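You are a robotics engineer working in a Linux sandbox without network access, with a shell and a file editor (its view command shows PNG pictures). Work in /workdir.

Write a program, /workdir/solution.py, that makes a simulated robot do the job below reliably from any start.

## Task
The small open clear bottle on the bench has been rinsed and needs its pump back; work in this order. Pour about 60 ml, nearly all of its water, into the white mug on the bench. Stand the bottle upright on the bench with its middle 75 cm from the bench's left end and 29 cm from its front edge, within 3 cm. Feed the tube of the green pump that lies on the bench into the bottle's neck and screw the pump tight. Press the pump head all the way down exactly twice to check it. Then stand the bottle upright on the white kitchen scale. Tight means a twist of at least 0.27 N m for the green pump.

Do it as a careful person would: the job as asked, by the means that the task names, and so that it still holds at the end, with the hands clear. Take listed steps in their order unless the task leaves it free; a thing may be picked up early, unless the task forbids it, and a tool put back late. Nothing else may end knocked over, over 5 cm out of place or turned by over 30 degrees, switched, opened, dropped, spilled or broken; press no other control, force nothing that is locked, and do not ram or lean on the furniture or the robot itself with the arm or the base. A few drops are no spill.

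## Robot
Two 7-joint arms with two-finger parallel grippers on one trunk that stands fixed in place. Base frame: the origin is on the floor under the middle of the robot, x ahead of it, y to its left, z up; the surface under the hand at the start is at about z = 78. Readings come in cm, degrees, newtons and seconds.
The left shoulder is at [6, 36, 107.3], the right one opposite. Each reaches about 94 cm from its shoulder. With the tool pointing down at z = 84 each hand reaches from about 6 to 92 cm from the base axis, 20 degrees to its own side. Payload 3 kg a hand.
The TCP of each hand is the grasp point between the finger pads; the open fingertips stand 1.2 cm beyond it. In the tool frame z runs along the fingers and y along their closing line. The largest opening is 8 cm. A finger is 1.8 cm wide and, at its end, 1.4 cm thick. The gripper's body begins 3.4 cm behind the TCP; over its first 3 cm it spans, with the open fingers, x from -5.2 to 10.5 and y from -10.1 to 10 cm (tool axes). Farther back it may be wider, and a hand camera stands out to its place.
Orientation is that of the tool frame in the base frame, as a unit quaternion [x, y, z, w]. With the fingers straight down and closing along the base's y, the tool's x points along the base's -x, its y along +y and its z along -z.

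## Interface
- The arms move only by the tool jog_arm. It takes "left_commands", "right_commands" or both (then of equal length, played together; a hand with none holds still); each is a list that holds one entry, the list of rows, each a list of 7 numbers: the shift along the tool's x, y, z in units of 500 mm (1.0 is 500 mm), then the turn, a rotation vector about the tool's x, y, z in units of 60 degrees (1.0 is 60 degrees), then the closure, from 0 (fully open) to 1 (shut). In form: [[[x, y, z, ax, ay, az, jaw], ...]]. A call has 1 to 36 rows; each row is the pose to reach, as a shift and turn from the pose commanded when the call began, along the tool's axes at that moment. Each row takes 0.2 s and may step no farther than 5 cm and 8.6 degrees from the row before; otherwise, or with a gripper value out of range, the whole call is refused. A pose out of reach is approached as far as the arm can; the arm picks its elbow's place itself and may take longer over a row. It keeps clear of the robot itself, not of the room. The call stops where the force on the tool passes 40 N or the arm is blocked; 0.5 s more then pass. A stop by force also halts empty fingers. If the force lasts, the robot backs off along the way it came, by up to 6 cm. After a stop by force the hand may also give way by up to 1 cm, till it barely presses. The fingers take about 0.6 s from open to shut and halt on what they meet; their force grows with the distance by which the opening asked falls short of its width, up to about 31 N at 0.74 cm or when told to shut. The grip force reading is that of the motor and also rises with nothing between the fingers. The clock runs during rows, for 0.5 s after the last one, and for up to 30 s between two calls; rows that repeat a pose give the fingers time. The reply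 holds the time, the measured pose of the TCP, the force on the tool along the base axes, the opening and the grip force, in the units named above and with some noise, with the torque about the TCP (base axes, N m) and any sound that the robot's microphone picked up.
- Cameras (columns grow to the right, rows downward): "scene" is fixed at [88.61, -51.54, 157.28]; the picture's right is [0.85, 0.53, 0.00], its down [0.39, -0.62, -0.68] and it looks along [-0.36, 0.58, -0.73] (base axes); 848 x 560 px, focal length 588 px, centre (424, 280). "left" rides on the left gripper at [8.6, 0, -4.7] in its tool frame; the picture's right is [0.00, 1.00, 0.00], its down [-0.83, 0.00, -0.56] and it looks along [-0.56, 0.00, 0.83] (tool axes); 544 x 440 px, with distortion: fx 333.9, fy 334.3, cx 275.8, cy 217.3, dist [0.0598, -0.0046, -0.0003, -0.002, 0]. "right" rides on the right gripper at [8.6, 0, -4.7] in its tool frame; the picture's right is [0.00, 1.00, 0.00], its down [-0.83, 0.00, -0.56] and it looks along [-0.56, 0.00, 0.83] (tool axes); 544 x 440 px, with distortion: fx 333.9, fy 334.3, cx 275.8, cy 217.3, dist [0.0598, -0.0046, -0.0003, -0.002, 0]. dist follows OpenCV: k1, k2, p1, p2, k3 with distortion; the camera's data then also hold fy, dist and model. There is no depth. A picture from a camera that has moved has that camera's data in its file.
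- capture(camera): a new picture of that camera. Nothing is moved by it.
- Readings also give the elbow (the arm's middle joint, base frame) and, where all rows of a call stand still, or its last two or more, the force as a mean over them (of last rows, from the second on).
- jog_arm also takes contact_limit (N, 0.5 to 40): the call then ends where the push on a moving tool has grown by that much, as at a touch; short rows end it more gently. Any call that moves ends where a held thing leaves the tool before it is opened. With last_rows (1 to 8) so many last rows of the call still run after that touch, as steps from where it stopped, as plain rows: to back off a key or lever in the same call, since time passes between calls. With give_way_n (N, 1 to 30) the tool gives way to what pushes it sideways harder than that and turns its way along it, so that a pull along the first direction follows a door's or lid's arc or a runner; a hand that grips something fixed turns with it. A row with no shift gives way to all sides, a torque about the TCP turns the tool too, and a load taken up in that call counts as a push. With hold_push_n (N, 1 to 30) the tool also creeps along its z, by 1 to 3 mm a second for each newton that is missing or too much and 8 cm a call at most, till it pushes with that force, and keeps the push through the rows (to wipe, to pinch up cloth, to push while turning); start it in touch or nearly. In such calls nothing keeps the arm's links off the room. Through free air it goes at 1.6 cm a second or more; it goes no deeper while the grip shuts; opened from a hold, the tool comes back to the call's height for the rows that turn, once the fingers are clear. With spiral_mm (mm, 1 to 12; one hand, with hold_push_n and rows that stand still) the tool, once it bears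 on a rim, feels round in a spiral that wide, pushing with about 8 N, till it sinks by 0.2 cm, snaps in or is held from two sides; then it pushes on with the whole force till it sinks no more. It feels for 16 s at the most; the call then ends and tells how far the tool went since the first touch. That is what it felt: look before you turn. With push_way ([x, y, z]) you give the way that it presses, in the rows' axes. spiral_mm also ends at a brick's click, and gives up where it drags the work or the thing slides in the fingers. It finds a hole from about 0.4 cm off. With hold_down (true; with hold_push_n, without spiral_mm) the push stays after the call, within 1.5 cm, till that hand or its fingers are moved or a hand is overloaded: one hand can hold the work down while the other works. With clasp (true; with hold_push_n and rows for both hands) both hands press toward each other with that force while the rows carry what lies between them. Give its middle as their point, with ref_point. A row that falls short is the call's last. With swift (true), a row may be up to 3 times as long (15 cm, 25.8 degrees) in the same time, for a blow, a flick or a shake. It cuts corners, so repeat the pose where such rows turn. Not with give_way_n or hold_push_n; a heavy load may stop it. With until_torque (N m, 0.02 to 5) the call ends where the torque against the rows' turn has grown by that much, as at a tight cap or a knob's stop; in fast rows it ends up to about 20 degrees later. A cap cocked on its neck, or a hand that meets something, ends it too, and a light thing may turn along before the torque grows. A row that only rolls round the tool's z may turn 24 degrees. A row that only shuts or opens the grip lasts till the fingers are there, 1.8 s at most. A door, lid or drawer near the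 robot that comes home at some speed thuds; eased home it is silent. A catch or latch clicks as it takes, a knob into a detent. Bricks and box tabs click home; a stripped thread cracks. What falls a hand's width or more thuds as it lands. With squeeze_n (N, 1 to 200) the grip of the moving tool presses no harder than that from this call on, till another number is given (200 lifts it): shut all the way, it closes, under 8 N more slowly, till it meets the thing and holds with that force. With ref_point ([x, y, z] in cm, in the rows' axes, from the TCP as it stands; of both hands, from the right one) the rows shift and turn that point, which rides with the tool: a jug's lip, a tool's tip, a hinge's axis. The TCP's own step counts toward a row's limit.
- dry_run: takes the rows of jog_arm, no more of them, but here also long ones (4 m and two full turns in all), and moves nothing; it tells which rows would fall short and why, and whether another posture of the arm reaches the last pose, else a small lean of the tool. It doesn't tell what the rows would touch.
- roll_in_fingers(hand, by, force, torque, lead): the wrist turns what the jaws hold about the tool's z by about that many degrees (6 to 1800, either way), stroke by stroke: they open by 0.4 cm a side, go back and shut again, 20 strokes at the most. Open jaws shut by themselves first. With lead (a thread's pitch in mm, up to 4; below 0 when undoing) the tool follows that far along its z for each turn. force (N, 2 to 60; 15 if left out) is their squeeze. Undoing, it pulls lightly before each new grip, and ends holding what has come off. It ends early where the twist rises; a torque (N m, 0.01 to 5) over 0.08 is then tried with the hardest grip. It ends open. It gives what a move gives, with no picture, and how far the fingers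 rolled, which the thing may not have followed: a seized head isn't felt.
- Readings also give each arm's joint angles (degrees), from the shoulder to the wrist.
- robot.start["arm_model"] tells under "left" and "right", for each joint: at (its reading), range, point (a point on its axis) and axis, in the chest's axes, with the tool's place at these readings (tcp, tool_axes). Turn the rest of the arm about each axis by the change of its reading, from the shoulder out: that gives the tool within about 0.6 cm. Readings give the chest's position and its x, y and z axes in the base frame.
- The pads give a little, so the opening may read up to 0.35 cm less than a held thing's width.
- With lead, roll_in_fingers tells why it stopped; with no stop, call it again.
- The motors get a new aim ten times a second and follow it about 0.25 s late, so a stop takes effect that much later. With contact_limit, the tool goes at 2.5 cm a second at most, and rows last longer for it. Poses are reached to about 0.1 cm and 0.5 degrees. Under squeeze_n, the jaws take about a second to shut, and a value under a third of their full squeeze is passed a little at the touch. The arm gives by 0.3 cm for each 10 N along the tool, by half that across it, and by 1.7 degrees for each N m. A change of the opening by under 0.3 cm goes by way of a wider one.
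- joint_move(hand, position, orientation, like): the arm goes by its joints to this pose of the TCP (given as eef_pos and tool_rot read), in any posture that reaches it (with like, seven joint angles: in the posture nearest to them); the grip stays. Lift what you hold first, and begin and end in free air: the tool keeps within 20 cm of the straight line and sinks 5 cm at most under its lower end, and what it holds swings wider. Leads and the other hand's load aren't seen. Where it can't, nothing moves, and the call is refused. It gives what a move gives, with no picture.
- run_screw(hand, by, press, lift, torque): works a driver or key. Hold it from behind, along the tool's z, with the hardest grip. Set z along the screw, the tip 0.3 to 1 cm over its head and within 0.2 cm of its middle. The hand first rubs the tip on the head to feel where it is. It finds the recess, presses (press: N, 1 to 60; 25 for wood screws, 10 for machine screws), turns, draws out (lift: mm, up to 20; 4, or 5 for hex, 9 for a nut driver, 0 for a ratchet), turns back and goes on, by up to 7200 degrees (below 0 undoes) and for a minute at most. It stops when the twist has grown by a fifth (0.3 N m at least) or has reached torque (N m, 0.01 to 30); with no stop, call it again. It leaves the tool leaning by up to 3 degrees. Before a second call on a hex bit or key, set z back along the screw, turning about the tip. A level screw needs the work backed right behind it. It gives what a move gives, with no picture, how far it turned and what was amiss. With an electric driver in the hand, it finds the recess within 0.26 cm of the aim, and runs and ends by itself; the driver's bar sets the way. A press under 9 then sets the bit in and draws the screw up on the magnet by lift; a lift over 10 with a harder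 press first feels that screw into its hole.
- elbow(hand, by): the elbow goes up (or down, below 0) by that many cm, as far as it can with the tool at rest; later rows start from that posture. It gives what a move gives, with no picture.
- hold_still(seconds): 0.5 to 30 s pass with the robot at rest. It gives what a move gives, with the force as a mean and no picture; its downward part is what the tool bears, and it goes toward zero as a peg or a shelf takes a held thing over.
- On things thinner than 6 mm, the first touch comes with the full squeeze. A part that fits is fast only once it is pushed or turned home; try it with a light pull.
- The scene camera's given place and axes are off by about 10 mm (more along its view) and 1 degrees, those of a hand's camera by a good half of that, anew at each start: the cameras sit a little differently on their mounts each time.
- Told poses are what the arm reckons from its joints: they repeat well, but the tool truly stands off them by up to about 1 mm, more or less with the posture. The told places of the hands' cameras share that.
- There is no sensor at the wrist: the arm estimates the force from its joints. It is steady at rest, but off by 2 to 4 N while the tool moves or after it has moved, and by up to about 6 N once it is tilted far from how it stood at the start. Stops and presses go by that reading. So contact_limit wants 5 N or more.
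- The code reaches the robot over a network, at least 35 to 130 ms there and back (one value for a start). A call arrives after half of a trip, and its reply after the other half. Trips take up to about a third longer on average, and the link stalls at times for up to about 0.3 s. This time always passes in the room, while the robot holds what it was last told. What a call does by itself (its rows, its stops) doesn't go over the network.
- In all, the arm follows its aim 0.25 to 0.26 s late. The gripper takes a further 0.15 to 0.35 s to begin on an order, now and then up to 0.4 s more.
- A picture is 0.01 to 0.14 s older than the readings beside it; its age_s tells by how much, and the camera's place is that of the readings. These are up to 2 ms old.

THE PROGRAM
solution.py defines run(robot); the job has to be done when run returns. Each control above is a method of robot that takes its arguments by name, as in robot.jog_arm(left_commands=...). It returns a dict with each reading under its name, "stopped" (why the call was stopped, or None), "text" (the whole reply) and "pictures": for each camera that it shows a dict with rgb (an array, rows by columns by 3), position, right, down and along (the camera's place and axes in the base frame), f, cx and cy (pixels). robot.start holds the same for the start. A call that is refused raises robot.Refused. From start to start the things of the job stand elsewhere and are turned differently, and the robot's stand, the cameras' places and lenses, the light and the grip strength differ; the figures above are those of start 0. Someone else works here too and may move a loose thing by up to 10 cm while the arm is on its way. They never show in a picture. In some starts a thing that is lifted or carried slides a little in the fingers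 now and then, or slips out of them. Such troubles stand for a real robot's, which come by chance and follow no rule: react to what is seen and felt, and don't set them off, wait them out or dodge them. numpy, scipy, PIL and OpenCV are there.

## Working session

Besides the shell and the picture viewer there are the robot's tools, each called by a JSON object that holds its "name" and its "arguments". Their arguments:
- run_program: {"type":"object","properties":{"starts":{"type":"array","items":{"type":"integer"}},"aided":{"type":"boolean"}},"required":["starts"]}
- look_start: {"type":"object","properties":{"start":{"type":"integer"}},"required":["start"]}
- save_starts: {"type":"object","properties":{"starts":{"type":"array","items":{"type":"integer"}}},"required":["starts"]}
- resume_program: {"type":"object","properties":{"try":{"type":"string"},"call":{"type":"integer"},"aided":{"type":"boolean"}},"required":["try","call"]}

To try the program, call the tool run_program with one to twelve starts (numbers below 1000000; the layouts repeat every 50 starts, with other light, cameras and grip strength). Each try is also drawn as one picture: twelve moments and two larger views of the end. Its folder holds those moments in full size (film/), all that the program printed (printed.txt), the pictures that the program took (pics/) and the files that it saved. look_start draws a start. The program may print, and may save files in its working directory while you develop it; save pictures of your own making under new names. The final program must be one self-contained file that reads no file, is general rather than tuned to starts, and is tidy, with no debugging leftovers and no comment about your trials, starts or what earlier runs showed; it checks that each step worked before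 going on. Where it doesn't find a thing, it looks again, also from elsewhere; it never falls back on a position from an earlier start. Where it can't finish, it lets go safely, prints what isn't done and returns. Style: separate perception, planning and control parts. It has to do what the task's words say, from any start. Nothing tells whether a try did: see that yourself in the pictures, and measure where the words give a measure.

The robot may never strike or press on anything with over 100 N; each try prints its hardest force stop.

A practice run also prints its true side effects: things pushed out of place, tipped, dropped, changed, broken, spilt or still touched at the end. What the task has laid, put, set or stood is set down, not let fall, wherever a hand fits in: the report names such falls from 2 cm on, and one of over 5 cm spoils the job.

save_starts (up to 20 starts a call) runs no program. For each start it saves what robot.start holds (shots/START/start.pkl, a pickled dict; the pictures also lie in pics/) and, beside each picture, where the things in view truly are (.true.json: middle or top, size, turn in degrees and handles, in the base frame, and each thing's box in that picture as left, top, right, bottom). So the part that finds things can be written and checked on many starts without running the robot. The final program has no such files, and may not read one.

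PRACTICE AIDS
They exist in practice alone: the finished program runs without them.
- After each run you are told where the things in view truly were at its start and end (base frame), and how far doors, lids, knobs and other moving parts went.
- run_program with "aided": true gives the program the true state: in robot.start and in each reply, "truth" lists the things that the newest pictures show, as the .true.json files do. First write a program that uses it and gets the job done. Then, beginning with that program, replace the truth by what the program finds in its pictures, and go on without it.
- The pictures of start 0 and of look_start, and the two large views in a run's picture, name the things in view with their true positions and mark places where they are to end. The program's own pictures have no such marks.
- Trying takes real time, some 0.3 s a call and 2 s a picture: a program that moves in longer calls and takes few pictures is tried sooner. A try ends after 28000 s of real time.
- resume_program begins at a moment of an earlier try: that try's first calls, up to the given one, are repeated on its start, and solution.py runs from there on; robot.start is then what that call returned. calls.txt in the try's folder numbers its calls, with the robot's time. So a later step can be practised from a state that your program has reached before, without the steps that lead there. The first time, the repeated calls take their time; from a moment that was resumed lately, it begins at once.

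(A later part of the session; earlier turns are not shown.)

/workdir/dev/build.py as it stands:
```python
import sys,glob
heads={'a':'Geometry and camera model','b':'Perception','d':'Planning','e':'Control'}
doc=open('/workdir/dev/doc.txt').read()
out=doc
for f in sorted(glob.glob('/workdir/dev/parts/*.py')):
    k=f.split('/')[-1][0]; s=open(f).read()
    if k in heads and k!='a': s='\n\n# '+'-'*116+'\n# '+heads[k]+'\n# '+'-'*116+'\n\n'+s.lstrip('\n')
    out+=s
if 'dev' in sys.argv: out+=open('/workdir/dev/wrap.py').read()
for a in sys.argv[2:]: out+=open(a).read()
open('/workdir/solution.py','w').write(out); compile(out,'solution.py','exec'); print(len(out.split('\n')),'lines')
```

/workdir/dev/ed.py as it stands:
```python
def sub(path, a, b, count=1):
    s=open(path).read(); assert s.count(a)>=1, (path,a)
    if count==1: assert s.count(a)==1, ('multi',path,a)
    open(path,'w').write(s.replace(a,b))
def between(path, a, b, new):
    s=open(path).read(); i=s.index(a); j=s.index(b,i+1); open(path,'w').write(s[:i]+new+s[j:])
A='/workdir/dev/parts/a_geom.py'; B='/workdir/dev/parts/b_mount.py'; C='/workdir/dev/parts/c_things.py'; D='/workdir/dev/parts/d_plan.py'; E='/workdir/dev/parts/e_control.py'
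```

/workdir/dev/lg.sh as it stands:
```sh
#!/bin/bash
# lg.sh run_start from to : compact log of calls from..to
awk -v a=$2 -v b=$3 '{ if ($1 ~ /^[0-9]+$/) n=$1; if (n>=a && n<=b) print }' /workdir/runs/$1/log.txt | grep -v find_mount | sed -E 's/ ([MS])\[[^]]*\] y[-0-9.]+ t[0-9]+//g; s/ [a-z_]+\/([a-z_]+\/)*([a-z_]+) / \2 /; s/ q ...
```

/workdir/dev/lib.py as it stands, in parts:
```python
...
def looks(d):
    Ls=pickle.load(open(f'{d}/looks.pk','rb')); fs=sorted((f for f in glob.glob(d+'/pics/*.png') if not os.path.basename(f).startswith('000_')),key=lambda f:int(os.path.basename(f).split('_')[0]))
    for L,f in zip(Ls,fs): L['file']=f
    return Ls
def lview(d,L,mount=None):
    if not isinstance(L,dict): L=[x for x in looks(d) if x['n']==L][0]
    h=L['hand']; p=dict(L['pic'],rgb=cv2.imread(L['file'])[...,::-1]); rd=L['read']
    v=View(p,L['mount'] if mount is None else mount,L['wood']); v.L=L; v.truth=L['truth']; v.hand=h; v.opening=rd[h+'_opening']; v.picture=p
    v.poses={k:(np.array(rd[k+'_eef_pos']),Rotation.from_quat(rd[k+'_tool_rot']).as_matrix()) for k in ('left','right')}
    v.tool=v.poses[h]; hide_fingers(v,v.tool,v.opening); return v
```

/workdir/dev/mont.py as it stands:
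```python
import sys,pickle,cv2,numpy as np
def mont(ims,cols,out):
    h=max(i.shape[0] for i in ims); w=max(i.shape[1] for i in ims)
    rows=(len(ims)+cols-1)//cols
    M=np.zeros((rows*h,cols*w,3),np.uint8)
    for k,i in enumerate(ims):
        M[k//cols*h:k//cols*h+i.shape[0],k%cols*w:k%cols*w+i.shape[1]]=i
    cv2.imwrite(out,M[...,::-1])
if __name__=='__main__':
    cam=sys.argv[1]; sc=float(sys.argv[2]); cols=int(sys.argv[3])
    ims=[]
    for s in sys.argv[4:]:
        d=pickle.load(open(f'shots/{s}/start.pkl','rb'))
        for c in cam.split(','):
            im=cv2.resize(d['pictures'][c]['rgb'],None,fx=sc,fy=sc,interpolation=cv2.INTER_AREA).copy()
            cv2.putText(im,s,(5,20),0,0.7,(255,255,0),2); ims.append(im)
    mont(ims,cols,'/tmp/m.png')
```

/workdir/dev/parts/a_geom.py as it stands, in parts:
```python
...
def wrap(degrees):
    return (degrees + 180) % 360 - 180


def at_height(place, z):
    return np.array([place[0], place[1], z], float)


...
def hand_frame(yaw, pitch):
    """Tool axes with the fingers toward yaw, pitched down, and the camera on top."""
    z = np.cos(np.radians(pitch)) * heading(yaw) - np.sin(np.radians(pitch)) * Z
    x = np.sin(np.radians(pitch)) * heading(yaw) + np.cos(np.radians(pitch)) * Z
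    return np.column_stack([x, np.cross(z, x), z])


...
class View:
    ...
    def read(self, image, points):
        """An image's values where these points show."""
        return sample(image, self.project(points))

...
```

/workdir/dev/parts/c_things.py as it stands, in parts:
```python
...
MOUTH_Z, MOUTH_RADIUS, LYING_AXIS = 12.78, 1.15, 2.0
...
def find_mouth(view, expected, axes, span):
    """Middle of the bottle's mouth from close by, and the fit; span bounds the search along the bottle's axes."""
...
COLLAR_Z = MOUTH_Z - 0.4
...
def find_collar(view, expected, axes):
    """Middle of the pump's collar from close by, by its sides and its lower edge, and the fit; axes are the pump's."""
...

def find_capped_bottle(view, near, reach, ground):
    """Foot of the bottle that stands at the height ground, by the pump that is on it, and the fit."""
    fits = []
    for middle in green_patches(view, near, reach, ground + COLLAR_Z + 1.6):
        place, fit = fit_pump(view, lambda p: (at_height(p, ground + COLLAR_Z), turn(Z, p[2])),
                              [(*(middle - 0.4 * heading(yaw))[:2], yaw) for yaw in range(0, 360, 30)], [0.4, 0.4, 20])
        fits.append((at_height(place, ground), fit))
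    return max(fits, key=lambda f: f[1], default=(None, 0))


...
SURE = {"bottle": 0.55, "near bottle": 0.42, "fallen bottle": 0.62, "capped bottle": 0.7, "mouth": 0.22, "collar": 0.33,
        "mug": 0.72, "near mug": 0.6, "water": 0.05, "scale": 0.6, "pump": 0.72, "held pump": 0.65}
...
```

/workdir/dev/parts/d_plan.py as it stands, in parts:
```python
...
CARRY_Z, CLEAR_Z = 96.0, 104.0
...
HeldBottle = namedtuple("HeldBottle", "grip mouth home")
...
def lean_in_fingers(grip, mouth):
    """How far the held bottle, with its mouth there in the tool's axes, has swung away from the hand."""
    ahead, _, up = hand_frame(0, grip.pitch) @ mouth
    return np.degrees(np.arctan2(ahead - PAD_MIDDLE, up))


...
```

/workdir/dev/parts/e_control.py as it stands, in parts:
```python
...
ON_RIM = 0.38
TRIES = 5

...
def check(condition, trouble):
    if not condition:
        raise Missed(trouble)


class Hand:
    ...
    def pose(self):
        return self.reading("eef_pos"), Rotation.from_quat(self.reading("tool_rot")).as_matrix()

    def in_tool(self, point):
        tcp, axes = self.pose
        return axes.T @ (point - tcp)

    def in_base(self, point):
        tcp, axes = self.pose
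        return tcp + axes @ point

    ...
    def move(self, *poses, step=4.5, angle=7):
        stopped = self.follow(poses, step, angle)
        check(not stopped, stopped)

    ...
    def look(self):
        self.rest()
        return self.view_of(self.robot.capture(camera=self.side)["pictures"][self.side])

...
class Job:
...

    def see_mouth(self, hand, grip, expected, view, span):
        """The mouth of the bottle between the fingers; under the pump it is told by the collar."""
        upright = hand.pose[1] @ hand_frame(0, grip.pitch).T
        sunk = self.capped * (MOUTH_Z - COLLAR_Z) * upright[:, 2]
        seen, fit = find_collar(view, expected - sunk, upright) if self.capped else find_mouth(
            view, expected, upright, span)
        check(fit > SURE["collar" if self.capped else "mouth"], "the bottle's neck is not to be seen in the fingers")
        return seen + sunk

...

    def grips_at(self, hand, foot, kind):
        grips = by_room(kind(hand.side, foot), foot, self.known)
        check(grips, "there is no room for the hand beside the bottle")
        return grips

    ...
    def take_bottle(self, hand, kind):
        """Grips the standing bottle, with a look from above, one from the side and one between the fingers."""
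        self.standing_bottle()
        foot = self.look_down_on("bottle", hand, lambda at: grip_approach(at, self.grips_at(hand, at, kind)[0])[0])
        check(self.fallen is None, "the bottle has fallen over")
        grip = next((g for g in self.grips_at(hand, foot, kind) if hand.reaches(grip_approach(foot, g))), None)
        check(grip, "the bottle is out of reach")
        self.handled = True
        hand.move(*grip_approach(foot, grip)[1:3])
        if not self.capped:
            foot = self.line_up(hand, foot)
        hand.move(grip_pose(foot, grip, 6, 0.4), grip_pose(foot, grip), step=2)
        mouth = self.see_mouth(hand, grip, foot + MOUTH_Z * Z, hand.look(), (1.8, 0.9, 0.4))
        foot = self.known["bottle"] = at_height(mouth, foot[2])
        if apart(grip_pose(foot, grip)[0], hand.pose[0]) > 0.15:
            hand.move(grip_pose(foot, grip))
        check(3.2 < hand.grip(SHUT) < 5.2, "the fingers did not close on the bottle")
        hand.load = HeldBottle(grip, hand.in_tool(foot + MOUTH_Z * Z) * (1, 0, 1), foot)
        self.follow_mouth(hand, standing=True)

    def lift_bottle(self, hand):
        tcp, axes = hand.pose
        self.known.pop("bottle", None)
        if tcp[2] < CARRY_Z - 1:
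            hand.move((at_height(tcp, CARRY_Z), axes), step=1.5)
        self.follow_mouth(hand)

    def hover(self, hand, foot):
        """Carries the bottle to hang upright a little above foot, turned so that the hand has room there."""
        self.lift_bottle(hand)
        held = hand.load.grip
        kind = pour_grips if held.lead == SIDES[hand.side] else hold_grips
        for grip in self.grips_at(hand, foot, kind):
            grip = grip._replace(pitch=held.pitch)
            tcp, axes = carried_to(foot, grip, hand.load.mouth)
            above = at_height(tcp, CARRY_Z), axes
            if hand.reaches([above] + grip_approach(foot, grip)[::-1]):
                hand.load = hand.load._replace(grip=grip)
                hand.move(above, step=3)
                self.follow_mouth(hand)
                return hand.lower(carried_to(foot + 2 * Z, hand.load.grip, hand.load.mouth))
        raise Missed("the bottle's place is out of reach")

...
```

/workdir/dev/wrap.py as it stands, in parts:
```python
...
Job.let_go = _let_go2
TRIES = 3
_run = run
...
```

```bash
cd /workdir && nproc && cat > /tmp/slide.py <<'E'
exec(open('/workdir/dev/lib.py').read())
from multiprocessing import Pool
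def job(d):
    out=[]
    try: Ls=looks(d)
    except Exception: return out
    for L in Ls:
        f=[f for f in L.get('found',[]) if f[0]=='find_mouth']
        if not f or len(f[0][1])<3 or tuple(f[0][1][2])!=(1.6,0.16,1.2): continue
        e,ax,span=f[0][1][:3]; v=lview(d,L); t=time.time()
        r=[find_mouth(v,e-k*ax[:,2],ax,span) for k in (0,2.4,4.8)]
        out.append((d[-12:],L['n'],L['where'].split('/')[0],[round(x[1],2) for x in r],[round((x[0]-e)@ax[:,2],1) for x in r],time.time()-t))
    return out
ds=sorted(sum((glob.glob(f'/workdir/runs/{p}*') for p in ('014','015','016','017','018','021','027','031')),[]))
R=sum(Pool().map(job,ds),[]); pickle.dump(R,open('/tmp/slide.pk','wb'))
F=np.array([r[3] for r in R]); print(len(R),'time',np.mean([r[5] for r in R]))
print(np.percentile(F,[0,1,5,25,50,95,99,100],axis=0))
R.sort(key=lambda r:r[3][0]-max(r[3][1:]))
for r in R[:26]: print(*r[:5])
E
OMP_NUM_THREADS=1 python /tmp/slide.py
```

```text
2
418 time 0.6615674991927079
[[0.15 0.08 0.  ]
 [0.22 0.1  0.09]
 [0.31 0.14 0.1 ]
 [0.37 0.19 0.15]
 [0.4  0.22 0.19]
 [0.5  0.33 0.28]
 [0.55 0.43 0.4 ]
 [0.57 0.5  0.48]]
017_start129 24 pour [0.16, 0.5, 0.46] [np.float64(-0.3), np.float64(-2.8), np.float64(-3.9)]
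017_start170 29 pour [0.18, 0.48, 0.46] [np.float64(-0.7), np.float64(-3.1), np.float64(-4.7)]
031_start321 28 pour [0.25, 0.45, 0.48] [np.float64(-0.3), np.float64(-3.4), np.float64(-3.9)]
031_start321 65 pour [0.25, 0.43, 0.47] [np.float64(-0.3), np.float64(-3.4), np.float64(-3.8)]
031_start321 69 pour [0.15, 0.36, 0.36] [np.float64(-1.2), np.float64(-3.1), np.float64(-3.6)]
031_start321 32 pour [0.21, 0.38, 0.41] [np.float64(-1.2), np.float64(-3.6), np.float64(-3.7)]
018_start156 68 stand_on_bench [0.39, 0.4, 0.24] [np.float64(-1.2), np.float64(-1.7), np.float64(-4.3)]
027_start307 29 pour [0.39, 0.4, 0.22] [np.float64(0.0), np.float64(-1.0), np.float64(-3.6)]
021_start222 79 stand_on_bench [0.37, 0.37, 0.25] [np.float64(-1.5), np.float64(-1.5), np.float64(-4.0)]
017_start125 28 pour [0.37, 0.33, 0.18] [np.float64(0.0), np.float64(-0.9), np.float64(-3.3)]
018_start152 36 pour [0.37, 0.33, 0.23] [np.float64(-0.0), np.float64(-0.9), np.float64(-3.5)]
018_start152 56 stand_on_bench [0.41, 0.37, 0.26] [np.float64(0.1), np.float64(-0.9), np.float64(-3.5)]
018_start156 75 stand_on_bench [0.47, 0.43, 0.27] [np.float64(-0.0), np.float64(-1.3), np.float64(-3.5)]
018_start152 31 pour [0.45, 0.41, 0.31] [np.float64(-0.0), np.float64(-0.9), np.float64(-3.4)]
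018_start152 53 stand_on_bench [0.4, 0.35, 0.3] [np.float64(-0.1), np.float64(-1.1), np.float64(-3.5)]
017_start125 48 stand_on_bench [0.34, 0.28, 0.18] [np.float64(-0.1), np.float64(-0.9), np.float64(-3.8)]
017_start128 29 pour [0.37, 0.31, 0.16] [np.float64(0.0), np.float64(-0.8), np.float64(-3.7)]
018_start152 49 stand_on_bench [0.4, 0.34, 0.25] [np.float64(-0.1), np.float64(-1.1), np.float64(-3.4)]
018_start152 59 stand_on_bench [0.42, 0.36, 0.27] [np.float64(0.0), np.float64(-0.9), np.float64(-3.5)]
027_start307 44 stand_on_bench [0.35, 0.29, 0.2] [np.float64(-0.2), np.float64(-1.5), np.float64(-3.7)]
017_start128 25 pour [0.47, 0.4, 0.22] [np.float64(-0.0), np.float64(-0.9), np.float64(-3.5)]
031_start323 28 pour [0.35, 0.28, 0.2] [np.float64(-0.0), np.float64(-1.5), np.float64(-3.5)]
017_start125 45 stand_on_bench [0.36, 0.29, 0.18] [np.float64(-0.0), np.float64(-0.9), np.float64(-4.0)]
018_start152 40 pour [0.4, 0.33, 0.23] [np.float64(0.0), np.float64(-0.9), np.float64(-3.3)]
018_start152 43 pour [0.39, 0.32, 0.19] [np.float64(0.1), np.float64(-1.1), np.float64(-3.6)]
018_start156 78 stand_on_bench [0.49, 0.42, 0.24] [np.float64(0.1), np.float64(-1.3), np.float64(-3.4)]
```

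```bash
cd /workdir && python - <<'E'
exec(open('dev/ed.py').read())
sub(C,'''def find_capped_bottle(view''','''def find_neck(view, expected, axes, span, capped):
    """The bottle's mouth from close by, and the fit; under the pump it is told by the collar."""
    if not capped:
        return find_mouth(view, expected, axes, span)
    sunk = (MOUTH_Z - COLLAR_Z) * axes[:, 2]
    collar, fit = find_collar(view, expected - sunk, axes)
    return collar + sunk, fit


def find_capped_bottle(view''')
between(E,'    def see_mouth(','    def grips_at','''    def see_mouth(self, hand, grip, expected, view, span, hanging=False):
        """The mouth of the bottle between the fingers; a hanging bottle's is also looked for farther down."""
        upright = hand.pose[1] @ hand_frame(0, grip.pitch).T
        mouth, fit = find_neck(view, expected, upright, span, self.capped)
        if hanging:
            lower_fit = find_neck(view, expected - 3.3 * upright[:, 2], upright, span, self.capped)[1]
            sunk = MOUTH_Z - grip.height - (mouth - hand.pose[0]) @ upright[:, 2]
            check(fit > lower_fit and sunk < 2, "the bottle has slid down in the fingers")
        check(fit > SURE["collar" if self.capped else "mouth"], "the bottle's neck is not to be seen in the fingers")
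        return mouth

    def follow_mouth(self, hand, view=None, hanging=True):
        """Notes how the bottle sits in the hand by now, and gives its mouth in the base frame."""
        grip, mouth, home = hand.load
        span = (1.6, 0.16, 1.2) if hanging else (0.9, 0.3, 0.8)
        mouth = self.see_mouth(hand, grip, hand.in_base(mouth), view or hand.look(), span, hanging)
        lean = lean_in_fingers(grip, hand.in_tool(mouth))
        if hanging and abs(lean) > 5:
            grip = grip._replace(pitch=np.clip(grip.pitch - lean + 3 * np.sign(lean), 0, 25))
        hand.load = HeldBottle(grip, hand.in_tool(mouth), home)
        return mouth

''')
sub(E,'standing=True','hanging=False',0)
between(E,'    def lift_bottle(','    def hover','''    def lift_bottle(self, hand):
        """Lifts the bottle to carrying height; the hold is checked as soon as it hangs free, and again up there."""
        tcp, axes = hand.pose
        self.known.pop("bottle", None)
        if tcp[2] < CARRY_Z - 5:
            hand.move((tcp + 3 * Z, axes), step=1)
            self.follow_mouth(hand)
        if tcp[2] < CARRY_Z - 1:
            hand.move((at_height(tcp, CARRY_Z), axes), step=1.5)
        self.follow_mouth(hand)

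''')
sub(E,"TRIES = 5","TRIES = 8")
sub('dev/wrap.py',"TRIES = 3","TRIES = 6")
E
cat > /tmp/slide.py <<'E'
exec(open('/workdir/dev/lib.py').read())
from multiprocessing import Pool
def job(d):
    out=[]
    try: Ls=looks(d)
    except Exception: return out
    for L in Ls:
        f=[f for f in L.get('found',[]) if f[0] in('find_mouth','find_collar')]
        if not f or not any(w in L['where'] for w in ('lift_bottle','hover','set_down','bring_to_mug')) and L['where']!='pour': continue
        capped=f[0][0]=='find_collar'
        e,ax=f[0][1][:2]; e=e+capped*.4*ax[:,2]; v=lview(d,L)
        r=[find_neck(v,e-k*ax[:,2],ax,(1.6,.16,1.2),capped) for k in (0,3.3)+(-3.2,)*capped]
        out.append((d[-12:],L['n'],capped,[round(x[1],2) for x in r],[round(float((x[0]-e)@ax[:,2]),1) for x in r]))
    return out
ds=sorted(sum((glob.glob(f'/workdir/runs/{p}*') for p in ('016','017','018','021','027','031')),[]))
R=sum(Pool().map(job,ds),[])
for c in (False,True):
    Q=[r for r in R if r[2]==c]; print(len(Q)); print(np.percentile([r[3] for r in Q],[0,5,50,95,100],axis=0))
    Q.sort(key=lambda r:r[3][0]-r[3][1])
    for r in Q[:3 if c else 14]: print(*r)
E
OMP_NUM_THREADS=1 python /tmp/slide.py
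```

```text
493
[[0.15 0.06]
 [0.31 0.13]
 [0.4  0.19]
 [0.5  0.28]
 [0.57 0.55]]
017_start129 24 False [0.16, 0.55] [-0.3, -3.0]
017_start170 29 False [0.18, 0.52] [-0.7, -3.5]
031_start321 32 False [0.21, 0.47] [-1.2, -3.2]
031_start321 28 False [0.25, 0.5] [-0.3, -3.4]
031_start321 69 False [0.15, 0.37] [-1.2, -3.7]
031_start321 65 False [0.25, 0.46] [-0.3, -3.4]
018_start156 68 False [0.39, 0.38] [-1.2, -1.7]
016_start112 28 False [0.38, 0.36] [-0.2, -3.7]
016_start113 35 False [0.28, 0.26] [-0.5, -1.8]
021_start222 79 False [0.37, 0.33] [-1.5, -1.9]
027_start307 29 False [0.39, 0.35] [0.0, -2.3]
016_start112 41 False [0.35, 0.28] [0.0, -4.4]
031_start323 28 False [0.35, 0.28] [-0.0, -1.7]
016_start113 45 False [0.26, 0.19] [-0.1, -2.8]
231
[[0.79 0.08 0.  ]
 [0.81 0.11 0.01]
 [0.86 0.17 0.06]
 [0.89 0.25 0.34]
 [0.9  0.86 0.35]]
017_start170 291 True [0.86, 0.86, 0.2] [-1.5, -1.5, 1.9]
021_start205 351 True [0.83, 0.53, 0.19] [-1.4, -1.9, 1.9]
017_start164 218 True [0.85, 0.5, 0.32] [-0.8, -1.7, 2.2]
```

```bash
cd /workdir && python - <<'E'
exec(open('dev/ed.py').read())
sub(E,'check(fit > lower_fit and sunk < 2,','check(lower_fit < fit + 0.1 and sunk < 2,')
E
python dev/build.py dev; awk 'length>120' dev/parts/*.py
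```

```text
1794 lines
```

{"name": "run_program", "arguments": {"starts": [321,324,325,326,327,328,329,170,107,109,60]}}

```text
start 321: the program ran to its end; ended at 390 s after 274 calls; force stops 0; side effects: none; picture: runs/034_start321/film.png
truly, at the start (base frame, cm): clear bottle middle [62.5, 11.5, 84.4], turned 6.0 degrees; mug middle [71.1, -26.4, 82.7], turned -103.0 degrees; bench top [88.0, -5.0, 78.0], turned -90.0 degrees; green pump head middle [56.0, -14.5, 79.2], slid to -0.0 (shut 0.0, open 1.1); kitchen scale pan top [79.8, 23.0, 79.8], turned -90.0 degrees; kitchen scale tare button middle [69.4, 17.5, 79.9], slid to -0.0 (shut 0.0, open 0.2); green pump middle [64.5, -15.0, 79.4], turned -90.0 degrees; kitchen scale middle [78.0, 23.0, 78.9], turned -90.0 degrees
truly, at the end (base frame, cm): clear bottle middle [79.8, 23.1, 86.2], turned -60.0 degrees; mug middle [71.1, -26.4, 82.7], turned -103.0 degrees; bench top [88.0, -5.0, 78.0], turned -90.0 degrees; green pump head middle [79.3, 23.0, 95.4], slid to -0.0 (shut 0.0, open 1.1); kitchen scale pan top [79.8, 23.0, 79.8], turned -90.0 degrees
truly, parts that move: green pump head slides from 0 (shut) to 11 (open) mm: -0 at the start, -0 to 11 on the way, -0 at the end; kitchen scale tare button slides from 0 (shut) to 2 (open) mm: -0 at the start, -0 to -0 on the way, -0 at the end; kettle switch turns from 0 (shut) to 14 (open) degrees: 0 at the start, 0 to 0 on the way, 0 at the end; kettle lid turns from 0 (shut) to 82 (open) degrees: -0 at the start, -0 to -0 on the way, -0 at the end
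Done.
t 390.3 calls 274 looks 55

start 324: the program ran to its end; ended at 356 s after 252 calls; force stops 0; side effects: none; picture: runs/034_start324/film.png
truly, at the start (base frame, cm): clear bottle middle [63.3, 13.9, 84.4], turned 113.0 degrees; mug middle [72.1, -19.6, 82.7], turned -99.0 degrees; bench top [88.0, 0.0, 78.0], turned -90.0 degrees; green pump head middle [56.0, -9.5, 79.2], slid to -0.0 (shut 0.0, open 1.1); kitchen scale pan top [79.8, 28.0, 79.8], turned -90.0 degrees; green pump middle [64.5, -10.0, 79.4], turned -90.0 degrees; small funnel middle [88.0, -19.0, 81.6], turned -90.0 degrees; lid middle [107.0, -24.0, 99.0], turned -85.0 degrees; teaspoon middle [91.0, -33.0, 78.7], turned -6.0 degrees
truly, at the end (base frame, cm): clear bottle middle [80.1, 27.8, 86.2], turned 100.0 degrees; mug middle [72.1, -19.6, 82.7], turned -99.0 degrees; bench top [88.0, 0.0, 78.0], turned -90.0 degrees; green pump head middle [79.8, 27.4, 95.4], slid to -0.0 (shut 0.0, open 1.1)
truly, parts that move: green pump head slides from 0 (shut) to 11 (open) mm: -0 at the start, -0 to 11 on the way, -0 at the end; kitchen scale tare button slides from 0 (shut) to 2 (open) mm: -0 at the start, -0 to -0 on the way, -0 at the end; kettle lid turns from 0 (shut) to 82 (open) degrees: -0 at the start, -0 to -0 on the way, -0 at the end; kettle switch turns from 0 (shut) to 14 (open) degrees: 0 at the start, 0 to 0 on the way, 0 at the end
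Done.
t 355.8 calls 252 looks 52

start 325: the program ran to its end; ended at 403 s after 281 calls; force stops 0; side effects: none; picture: runs/034_start325/film.png
truly, at the start (base frame, cm): clear bottle middle [60.1, 8.8, 84.4], turned 129.0 degrees; mug middle [81.5, -27.0, 82.7], turned 2.0 degrees; bench top [93.0, -5.0, 78.0], turned -90.0 degrees; green pump head middle [61.0, -14.5, 79.2], slid to -0.0 (shut 0.0, open 1.1); kitchen scale pan top [84.8, 23.0, 79.8], turned -90.0 degrees; kitchen scale tare button middle [74.4, 17.5, 79.9], slid to -0.0 (shut 0.0, open 0.2)
truly, at the end (base frame, cm): clear bottle middle [84.8, 23.2, 86.2], turned 120.0 degrees; mug middle [81.5, -27.0, 82.7], turned 2.0 degrees; bench top [93.0, -5.0, 78.0], turned -90.0 degrees; green pump head middle [84.4, 23.0, 95.4], slid to -0.0 (shut 0.0, open 1.1); kitchen scale pan top [84.8, 23.0, 79.8], turned -90.0 degrees
truly, parts that move: green pump head slides from 0 (shut) to 11 (open) mm: -0 at the start, -0 to 11 on the way, -0 at the end; kitchen scale tare button slides from 0 (shut) to 2 (open) mm: -0 at the start, -0 to -0 on the way, -0 at the end; kettle switch turns from 0 (shut) to 14 (open) degrees: 0 at the start, 0 to 0 on the way, 0 at the end; kettle lid turns from 0 (shut) to 82 (open) degrees: -0 at the start, -0 to -0 on the way, -0 at the end
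Done.
t 402.5 calls 281 looks 56

start 326: the program ran to its end; ended at 357 s after 251 calls; force stops 0; side effects: none; picture: runs/034_start326/film.png
truly, at the start (base frame, cm): clear bottle middle [59.7, 4.5, 84.4], turned 133.0 degrees; mug middle [75.4, -4.1, 82.7], turned -169.0 degrees; bench top [83.0, -10.0, 78.0], turned -90.0 degrees; green pump head middle [51.0, -19.5, 79.2], slid to -0.0 (shut 0.0, open 1.1); kitchen scale pan top [74.8, 18.0, 79.8], turned -90.0 degrees; kitchen scale tare button middle [64.4, 12.5, 79.9], slid to -0.0 (shut 0.0, open 0.2); kitchen scale middle [73.0, 18.0, 78.9], turned -90.0 degrees; green pump middle [59.5, -20.0, 79.4], turned -90.0 degrees; small funnel middle [83.0, -29.0, 81.6], turned -90.0 degrees
truly, at the end (base frame, cm): clear bottle middle [74.8, 18.1, 86.2], turned 119.0 degrees; mug middle [75.4, -4.1, 82.7], turned -169.0 degrees; bench top [83.0, -10.0, 78.0], turned -90.0 degrees; green pump head middle [74.4, 17.7, 95.4], slid to -0.0 (shut 0.0, open 1.1); kitchen scale pan top [74.8, 18.0, 79.8], turned -90.0 degrees
truly, parts that move: green pump head slides from 0 (shut) to 11 (open) mm: -0 at the start, -0 to 11 on the way, -0 at the end; kitchen scale tare button slides from 0 (shut) to 2 (open) mm: -0 at the start, -0 to -0 on the way, -0 at the end
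Done.
t 357.0 calls 251 looks 52

start 327: the program ran to its end; ended at 428 s after 276 calls; force stops 0; side effects: none; picture: runs/034_start327/film.png
truly, at the start (base frame, cm): clear bottle middle [50.3, 8.8, 84.4], turned -43.0 degrees; mug middle [84.6, -7.0, 82.7], turned 123.0 degrees; bench top [78.0, -5.0, 78.0], turned -90.0 degrees; green pump head middle [46.0, -14.5, 79.2], slid to -0.0 (shut 0.0, open 1.1); kitchen scale pan top [69.8, 23.0, 79.8], turned -90.0 degrees; kitchen scale tare button middle [59.4, 17.5, 79.9], slid to -0.0 (shut 0.0, open 0.2); kitchen scale middle [68.0, 23.0, 78.9], turned -90.0 degrees; green pump middle [54.5, -15.0, 79.4], turned -90.0 degrees
truly, at the end (base frame, cm): clear bottle middle [69.6, 22.9, 86.2], turned -40.0 degrees; mug middle [84.6, -7.0, 82.7], turned 123.0 degrees; bench top [78.0, -5.0, 78.0], turned -90.0 degrees; green pump head middle [69.4, 22.4, 95.4], slid to -0.0 (shut 0.0, open 1.1); kitchen scale pan top [69.8, 23.0, 79.8], turned -90.0 degrees
truly, parts that move: green pump head slides from 0 (shut) to 11 (open) mm: -0 at the start, -0 to 11 on the way, -0 at the end; kitchen scale tare button slides from 0 (shut) to 2 (open) mm: -0 at the start, -0 to -0 on the way, -0 at the end; kettle lid turns from 0 (shut) to 82 (open) degrees: -0 at the start, -0 to -0 on the way, -0 at the end
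Could not pour the water into the mug: the bottle has slid down in the fingers
Done.
t 427.7 calls 276 looks 59

start 328: the program ran to its end; ended at 370 s after 255 calls; force stops 0; side effects: none; picture: runs/034_start328/film.png
truly, at the start (base frame, cm): clear bottle middle [62.3, 11.4, 84.4], turned -75.0 degrees; mug middle [88.5, 1.9, 82.7], turned 99.0 degrees; bench top [88.0, -5.0, 78.0], turned -90.0 degrees; green pump head middle [56.0, -14.5, 79.2], slid to -0.0 (shut 0.0, open 1.1); kitchen scale pan top [79.8, 23.0, 79.8], turned -90.0 degrees; green pump middle [64.5, -15.0, 79.4], turned -90.0 degrees; kitchen scale tare button middle [69.4, 17.5, 79.9], slid to -0.0 (shut 0.0, open 0.2)
truly, at the end (base frame, cm): clear bottle middle [79.6, 22.4, 86.2], turned -79.0 degrees; mug middle [88.5, 1.9, 82.7], turned 99.0 degrees; bench top [88.0, -5.0, 78.0], turned -90.0 degrees; green pump head middle [79.4, 21.9, 95.4], slid to -0.0 (shut 0.0, open 1.1); kitchen scale pan top [79.8, 23.0, 79.8], turned -90.0 degrees
truly, parts that move: green pump head slides from 0 (shut) to 11 (open) mm: -0 at the start, -0 to 11 on the way, -0 at the end; kitchen scale tare button slides from 0 (shut) to 2 (open) mm: -0 at the start, -0 to -0 on the way, -0 at the end
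Done.
t 369.7 calls 255 looks 52

start 329: the program ran to its end; ended at 343 s after 249 calls; force stops 0; side effects: none; picture: runs/034_start329/film.png
truly, at the start (base frame, cm): clear bottle middle [61.4, 13.3, 84.4], turned -140.0 degrees; mug middle [87.8, 8.7, 82.7], turned -143.0 degrees; bench top [88.0, 0.0, 78.0], turned -90.0 degrees; green pump head middle [56.0, -9.5, 79.2], slid to -0.0 (shut 0.0, open 1.1); kitchen scale pan top [79.8, 28.0, 79.8], turned -90.0 degrees; kitchen scale tare button middle [69.4, 22.5, 79.9], slid to -0.0 (shut 0.0, open 0.2); green pump middle [64.5, -10.0, 79.4], turned -90.0 degrees; kitchen scale middle [78.0, 28.0, 78.9], turned -90.0 degrees
truly, at the end (base frame, cm): clear bottle middle [79.8, 27.8, 86.2], turned -146.0 degrees; mug middle [87.8, 8.7, 82.7], turned -142.0 degrees; bench top [88.0, 0.0, 78.0], turned -90.0 degrees; green pump head middle [79.5, 27.4, 95.4], slid to -0.0 (shut 0.0, open 1.1); kitchen scale pan top [79.8, 28.0, 79.8], turned -90.0 degrees
truly, parts that move: green pump head slides from 0 (shut) to 11 (open) mm: -0 at the start, -0 to 11 on the way, -0 at the end; kitchen scale tare button slides from 0 (shut) to 2 (open) mm: -0 at the start, -0 to -0 on the way, -0 at the end
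Done.
t 343.1 calls 249 looks 52

start 170: the program ran to its end; ended at 511 s after 349 calls; force stops 0; side effects: none; picture: runs/034_start170/film.png
truly, at the start (base frame, cm): clear bottle middle [56.9, 13.2, 84.4], turned -57.0 degrees; mug middle [74.3, -24.0, 82.7], turned -68.0 degrees; bench top [88.0, 0.0, 78.0], turned -90.0 degrees; green pump head middle [56.0, -9.5, 79.2], slid to -0.0 (shut 0.0, open 1.1); kitchen scale pan top [79.8, 28.0, 79.8], turned -90.0 degrees; green pump middle [64.5, -10.0, 79.4], turned -90.0 degrees; kitchen scale tare button middle [69.4, 22.5, 79.9], slid to -0.0 (shut 0.0, open 0.2)
truly, at the end (base frame, cm): clear bottle middle [80.0, 27.2, 86.2], turned -60.0 degrees; mug middle [74.3, -24.0, 82.7], turned -68.0 degrees; bench top [88.0, 0.0, 78.0], turned -90.0 degrees; green pump head middle [79.6, 26.9, 95.4], slid to -0.0 (shut 0.0, open 1.1); kitchen scale pan top [79.8, 28.0, 79.8], turned -90.0 degrees
truly, parts that move: green pump head slides from 0 (shut) to 11 (open) mm: -0 at the start, -0 to 11 on the way, -0 at the end; kitchen scale tare button slides from 0 (shut) to 2 (open) mm: -0 at the start, -0 to -0 on the way, -0 at the end; kettle switch turns from 0 (shut) to 14 (open) degrees: 0 at the start, 0 to 0 on the way, 0 at the end; kettle lid turns from 0 (shut) to 82 (open) degrees: -0 at the start, -0 to -0 on the way, -0 at the end
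Could not stand the bottle on its place: the bottle has slid down in the fingers
While letting go: what the right hand held has slipped
Could not stand the bottle on its place: the bottle has slid down in the fingers
Could not stand the bottle on its place: what the left hand held has slipped
Done.
t 510.6 calls 349 looks 75

start 107: the program ran to its end; ended at 368 s after 254 calls; force stops 0; side effects: none; picture: runs/034_start107/film.png
truly, at the start (base frame, cm): clear bottle middle [64.3, 8.5, 84.4], turned -76.0 degrees; mug middle [91.6, -8.2, 82.7], turned -93.0 degrees; bench top [88.0, -5.0, 78.0], turned -90.0 degrees; green pump head middle [56.0, -14.5, 79.2], slid to -0.0 (shut 0.0, open 1.1); kitchen scale pan top [79.8, 23.0, 79.8], turned -90.0 degrees; kitchen scale tare button middle [69.4, 17.5, 79.9], slid to -0.0 (shut 0.0, open 0.2); green pump middle [64.5, -15.0, 79.4], turned -90.0 degrees; kitchen scale middle [78.0, 23.0, 78.9], turned -90.0 degrees; small funnel middle [88.0, -24.0, 81.6], turned -90.0 degrees
truly, at the end (base frame, cm): clear bottle middle [79.6, 22.7, 86.2], turned -78.0 degrees; mug middle [91.6, -8.2, 82.7], turned -93.0 degrees; bench top [88.0, -5.0, 78.0], turned -90.0 degrees; green pump head middle [79.3, 22.3, 95.4], slid to -0.0 (shut 0.0, open 1.1); kitchen scale pan top [79.8, 23.0, 79.8], turned -90.0 degrees
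truly, parts that move: green pump head slides from 0 (shut) to 11 (open) mm: -0 at the start, -0 to 11 on the way, -0 at the end; kitchen scale tare button slides from 0 (shut) to 2 (open) mm: -0 at the start, -0 to -0 on the way, -0 at the end
Done.
t 368.3 calls 254 looks 53

start 109: the program ran to its end; ended at 394 s after 269 calls; force stops 0; side effects: none; picture: runs/034_start109/film.png
truly, at the start (base frame, cm): clear bottle middle [67.6, 13.7, 84.4], turned -61.0 degrees; mug middle [87.6, -3.4, 82.7], turned 148.0 degrees; bench top [93.0, 0.0, 78.0], turned -90.0 degrees; green pump head middle [61.0, -9.5, 79.2], slid to -0.0 (shut 0.0, open 1.1); kitchen scale pan top [84.8, 28.0, 79.8], turned -90.0 degrees; kitchen scale tare button middle [74.4, 22.5, 79.9], slid to -0.0 (shut 0.0, open 0.2)
truly, at the end (base frame, cm): clear bottle middle [84.6, 28.0, 86.2], turned -67.0 degrees; mug middle [87.6, -3.4, 82.7], turned 148.0 degrees; bench top [93.0, 0.0, 78.0], turned -90.0 degrees; green pump head middle [84.3, 27.7, 95.4], slid to -0.0 (shut 0.0, open 1.1); kitchen scale pan top [84.8, 28.0, 79.8], turned -90.0 degrees
truly, parts that move: green pump head slides from 0 (shut) to 11 (open) mm: -0 at the start, -0 to 11 on the way, -0 at the end; kitchen scale tare button slides from 0 (shut) to 2 (open) mm: -0 at the start, -0 to -0 on the way, -0 at the end
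Done.
t 393.9 calls 269 looks 55

start 60: the program ran to its end; ended at 373 s after 268 calls; force stops 0; side effects: none; picture: runs/034_start60/film.png
truly, at the start (base frame, cm): clear bottle middle [66.9, 16.9, 84.4], turned -65.0 degrees; mug middle [82.5, -21.5, 82.7], turned -114.0 degrees; bench top [93.0, 0.0, 78.0], turned -90.0 degrees; green pump head middle [61.0, -9.5, 79.2], slid to -0.0 (shut 0.0, open 1.1); kitchen scale pan top [84.8, 28.0, 79.8], turned -90.0 degrees; green pump middle [69.5, -10.0, 79.4], turned -90.0 degrees; kitchen scale tare button middle [74.4, 22.5, 79.9], slid to -0.0 (shut 0.0, open 0.2); kitchen scale middle [83.0, 28.0, 78.9], turned -90.0 degrees
truly, at the end (base frame, cm): clear bottle middle [85.0, 27.4, 86.2], turned -61.0 degrees; mug middle [82.5, -21.5, 82.7], turned -114.0 degrees; bench top [93.0, 0.0, 78.0], turned -90.0 degrees; green pump head middle [84.7, 27.0, 95.4], slid to -0.0 (shut 0.0, open 1.1); kitchen scale pan top [84.8, 28.0, 79.8], turned -90.0 degrees
truly, parts that move: green pump head slides from 0 (shut) to 11 (open) mm: -0 at the start, -0 to 11 on the way, -0 at the end; kitchen scale tare button slides from 0 (shut) to 2 (open) mm: -0 at the start, -0 to -0 on the way, -0 at the end; kettle lid turns from 0 (shut) to 82 (open) degrees: -0 at the start, -0 to -0 on the way, -0 at the end; kettle switch turns from 0 (shut) to 14 (open) degrees: 0 at the start, 0 to 0 on the way, 0 at the end
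Done.
t 373.0 calls 268 looks 55
```

```bash
cd /workdir; python dev/rep.py 034 | cut -c1-150; W=175 dev/lg.sh 034_start170 20 135 | grep -v -E "dry |survey|find_(scale|mug|pump|fallen)|make_room|clear_right|line_up|look_down|LOOK take"
```

```text
034_start107 lower1 spiral1 seg25 twist 0.42 0.18 0.47 z 90.90>90.40 press .*....*... maxF24
034_start109 lower1 spiral1 seg32 twist 0.50 0.51 z 90.89>90.42 press .*....*... maxF21
034_start170 lower1 spiral1 seg27 twist -0.06 0.50 0.20 0.55 z 90.85>90.41 press .*....*... maxF22
     !!!!! TROUBLE Missed('the bottle has slid down in the fingers') 
     !!!!! TROUBLE Missed('the bottle has slid down in the fingers') 
     !!!!! TROUBLE Missed('what the left hand held has slipped') 
034_start321 lower1 spiral1 seg28 twist 0.28 0.36 0.09 0.34 0.55 z 90.74>90.32 press .*....*... maxF25
034_start324 lower1 spiral0 seg26 twist 0.32 0.31 0.64 z 90.74>90.24 press .*....*... maxF22
034_start325 lower1 spiral1 seg30 twist -0.01 0.14 0.26 0.44 0.69 z 90.85>90.39 press .*....*... maxF21
034_start326 lower1 spiral1 seg26 twist 0.27 0.30 0.70 z 90.83>90.39 press .*...*.. maxF20
034_start327 lower1 spiral1 seg23 twist 0.27 0.58 z 90.87>90.41 press .*....*... maxF23
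     !!!!! TROUBLE Missed('the bottle has slid down in the fingers') 
034_start328 lower1 spiral1 seg25 twist 0.03 -0.00 0.51 0.43 z 90.88>90.42 press .*....*... maxF23
034_start329 lower1 spiral1 seg26 twist 0.52 0.51 z 90.88>90.42 press .*....*... maxF22
034_start60 lower1 spiral1 seg32 twist 0.60 0.28 z 90.85>90.37 press .*....*... maxF20
20 t31.4 take_bottle R 6 [56.52 13.29 84.5 ] y-14 p8 F [0.6, 1.4, -4.7] op 7.99 0.1 
 find_mouth [56.96 13.18 90.67] 0.51
23 t34.1 take_bottle R 1 [56.66 13.2 84.52] y-14 p8 F [0.1, 1.0, -4.7] op 7.99 0.0 
24 t36.0 take_bottle R 1 {'sq': 200} [56.65 13.2 84.51] y-14 p8 F [0.3, 1.1, -4.5] op 4.25 27.5 
26 LOOK follow_mouth right 
 find_mouth [56.93 13.11 90.76] 0.47
27 t38.6 lift_bottle R 3 [56.65 13.14 87.44] y-14 p8 F [0.4, 1.1, -4.5] op 4.25 28.1 
29 LOOK follow_mouth right 
 find_mouth [56.92 13.08 93.71] 0.45
 find_mouth [57.55 13.02 91.36] 0.23
30 t42.1 lift_bottle R 6 [56.63 13.23 96.06] y-14 p8 F [0.9, 0.7, -5.4] op 4.25 28.0 
32 LOOK follow_mouth right 
 find_mouth [ 56.91 13.14 102.26] 0.43
 find_mouth [57.56 13.05 99.9 ] 0.25
34 t48.0 bring_to_mug R 14 [ 61.9 -26.14 98.93] y-21 p23 F [1.5, 1.4, -5.4] op 4.21 27.8 
36 LOOK bring_to_mug right 
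 find_mouth [ 64.58 -25.03 104.45] 0.37
 find_mouth [ 64.73 -26.11 102.71] 0.18
37 t52.1 pour R 9 [ 68.36 -26.75 94.63] y1 p42 F [0.6, 1.4, -3.9] op 4.18 26.3 
39 LOOK pour right 
 find_mouth [ 72.7 -23.84 98.01] 0.29
 find_mouth [ 69.8 -24.38 97.58] 0.16
40 t55.8 pour R 6 [ 68.46 -27.94 93.78] y24 p60 F [1.2, 2.1, -3.4] op 4.18 26.2 
41 t63.7 pour R 33 [ 71.57 -28.34 94.35] y117 p139 F [0.7, 0.6, -3.9] op 4.14 25.1 
42 rest pour TL [0.1, 0.03, 0.09] TR [-0.22, -0.14, -0.04] FL [1.4, -0.1, 0.8] FR [1.0, 0.7, -3.4]
43 t71.7 pour R 20 [ 61.28 -25.63 98.13] y-22 p17 F [0.9, 1.1, -4.5] op 3.89 27.7 
45 LOOK pour right 
47 LOOK follow_mouth right 
 find_mouth [ 64.51 -24.81 103.32] 0.43
 find_mouth [ 62.04 -24.68 101.09] 0.18
49 t77.5 hover R 11 [65.33 4.16 96.13] y-25 p-0 F [-0.7, 0.6, -5.5] op 3.89 27.8 
51 LOOK follow_mouth right 
 find_mouth [ 66.12 3.68 102.23] 0.48
 find_mouth [64.67 4.25 99.71] 0.17
52 t84.1 hover R 22 {'cl': 6} [65.5 4.03 88.31] y-25 p-0 F [-0.7, 0.4, -2.4] op 3.74 23.7 STOP row 21 (right hand): the force on the tool changed by as much as was asked; the
53 t85.2 hover R 4 {'cl': 6} [65.47 4.06 88.42] y-25 p-0 F [0.9, 1.5, -2.5] op 3.64 25.5 STOP row 3 (right hand): the force on the tool changed by as much as was asked; the 
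55 LOOK follow_mouth right 
 find_mouth [67.41 2.81 95. ] 0.08
 find_mouth [66.09 3.75 90.53] 0.46
!!!!! TROUBLE Missed('the bottle has slid down in the fingers') 
56 t89.7 _let_go2/let_go/put_bottle_back R 11 [ 56.12 13.52 103.93] y-25 p0 F [0.2, 0.6, -5.8] op 2.2 28.3 
57 rest _let_go2/let_go/put_bottle_back TL [0.01, 0.13, 0.17] TR [-0.28, -0.3, 0.04] FL [1.2, -0.2, 0.8] FR [0.4, 1.1, -5.0]
71 LOOK follow_mouth right 
 find_mouth [ 56.84 13.14 109.72] 0.08
 find_mouth [ 56.38 13.41 106.02] 0.26
!!!!! TROUBLE Missed('the bottle has slid down in the fingers') 
72 t116.3 _let_go2/let_go/put_bottle_back R 36 {'cl': 6} [56.23 13.61 90.37] y-24 p0 F [1.0, 1.0, -4.2] op 2.2 27.6 STOP row 33 (right hand): the force on the tool changed by 
73 t117.6 _let_go2/let_go/put_bottle_back R 17 {'cl': 6} [56.24 13.58 90.34] y-24 p0 F [0.8, 1.9, -4.6] op 2.2 27.4 STOP row 3 (right hand): the force on the tool changed by a
74 t118.9 _let_go2/let_go/put_bottle_back R 1 {'sq': 3} [56.14 13.54 90.34] y-25 p0 F [0.3, 2.3, -4.7] op 2.27 4.6 
75 t120.1 _let_go2/let_go/put_bottle_back R 1 {'sq': 3} [56.14 13.54 90.34] y-24 p0 F [0.5, 2.2, -4.8] op 2.84 0.1 
76 t121.5 _let_go2/let_go/put_bottle_back R 1 {'sq': 200} [56.14 13.54 90.34] y-24 p0 F [0.2, 1.9, -4.4] op 7.99 0.0 
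77 t123.7 _let_go2/let_go L 8 [ 43.99 51.99 120. ] y180 p90 F [1.7, 0.5, 2.7] op 7.99 0.1 
78 t128.7 _let_go2/let_go R 22 [ 46.93 -9.86 110.23] y-106 p69 F [0.4, 2.3, -1.5] op 7.99 0.0 
79 t131.5 _let_go2/let_go R 11 [ 43.87 -51.96 120.26] y180 p90 F [0.7, 1.6, -1.6] op 7.99 0.1 
 find_bottle [ 56.57 13.35 -39. ] 0.93
87 t145.0 take_bottle L 10 [51.91 21.5 85.7 ] y-60 p-0 F [2.5, -0.1, -0.3] op 7.99 0.2 
 find_bottle [ 56.23 13.57 -75. ] 0.69
90 t149.0 take_bottle L 6 [56.22 13.62 84.17] y-60 p-0 F [2.5, -0.4, -0.8] op 7.99 0.1 
 find_mouth [56.35 13.13 90.77] 0.46
93 t151.4 take_bottle L 1 [56.18 13.38 84.19] y-60 p-0 F [1.7, -1.3, -1.3] op 7.99 0.0 
94 t152.8 take_bottle L 1 {'sq': 200} [56.18 13.39 84.2 ] y-60 p-0 F [0.9, -1.5, -1.6] op 3.82 28.1 
96 LOOK follow_mouth left 
 find_mouth [56.24 13.06 90.79] 0.50
97 t155.5 lift_bottle L 3 [56.16 13.44 87.18] y-60 p-0 F [0.9, 0.4, -1.3] op 3.82 28.7 
99 LOOK follow_mouth left 
 find_mouth [56.27 13.07 93.72] 0.48
 find_mouth [56.33 12.44 91.77] 0.20
100 t159.4 lift_bottle L 6 [56.27 13.4 96. ] y-60 p-0 F [2.5, 1.3, -1.1] op 0.0 22.1 STOP row 6 (left hand): the held thing left the tool; the commanded pose is now the 
101 rest lift_bottle TL [0.04, -0.04, -0.52] TR [-0.11, -0.01, -0.05] FL [1.9, 1.1, -1.8] FR [-0.1, 1.1, 0.0]
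!!!!! TROUBLE Missed('what the left hand held has slipped') 
102 t162.4 _let_go2/let_go L 1 {'sq': 200} [56.27 13.4 95.99] y-60 p-0 F [1.2, 1.2, -2.0] op 7.99 0.0 
103 t167.0 _let_go2/let_go L 20 [ 48.45 34.91 111.44] y-134 p72 F [0.5, 0.6, -0.4] op 7.99 0.0 
104 t169.0 _let_go2/let_go L 7 [ 43.97 51.97 120.02] y180 p90 F [0.2, -0.8, 1.6] op 7.99 0.0 
 find_bottle [ 56.48 12.52 -30. ] 0.66
 find_bottle [ 56.4 13.34 -33. ] 0.90
115 t184.0 take_bottle L 10 [51.79 21.31 85.76] y-60 p0 F [1.5, 0.3, -1.1] op 7.99 0.0 
 find_bottle [ 56.21 13.37 -75. ] 0.73
118 t188.1 take_bottle L 6 [56.14 13.67 84.13] y-60 p0 F [1.8, 0.5, -0.7] op 7.99 0.0 
 find_mouth [56.26 12.99 90.74] 0.43
121 t190.5 take_bottle L 1 [56.07 13.27 84.26] y-60 p0 F [2.3, 0.3, -0.7] op 7.99 0.0 
122 t192.1 take_bottle L 1 {'sq': 200} [56.09 13.26 84.27] y-60 p0 F [2.3, 0.2, -1.7] op 3.82 28.4 
124 LOOK follow_mouth left 
 find_mouth [56.22 12.83 90.74] 0.49
125 t194.7 lift_bottle L 3 [56.12 13.28 87.24] y-60 p0 F [2.8, -0.6, -1.7] op 3.82 28.5 
127 LOOK follow_mouth left 
 find_mouth [56.3 12.82 93.7 ] 0.48
 find_mouth [56.61 12.17 91.71] 0.19
128 t198.3 lift_bottle L 6 [56.02 13.21 95.98] y-60 p-0 F [4.2, -0.2, -0.3] op 3.82 27.9 
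130 LOOK follow_mouth left 
 find_mouth [ 56.16 12.8 102.44] 0.48
 find_mouth [56.71 11.52 99.71] 0.17
132 t201.8 hover L 5 [65.88 4.02 95.93] y-60 p0 F [1.4, -1.2, -1.6] op 3.82 27.9 
134 LOOK follow_mouth left 
 find_mouth [ 65.93 3.72 102.45] 0.46
 find_mouth [65.24 4.75 98.41] 0.18
135 t208.4 hover L 22 {'cl': 6} [66.08 3.94 86.29] y-60 p0 F [2.8, 0.1, 0.0] op 3.82 28.0 
```

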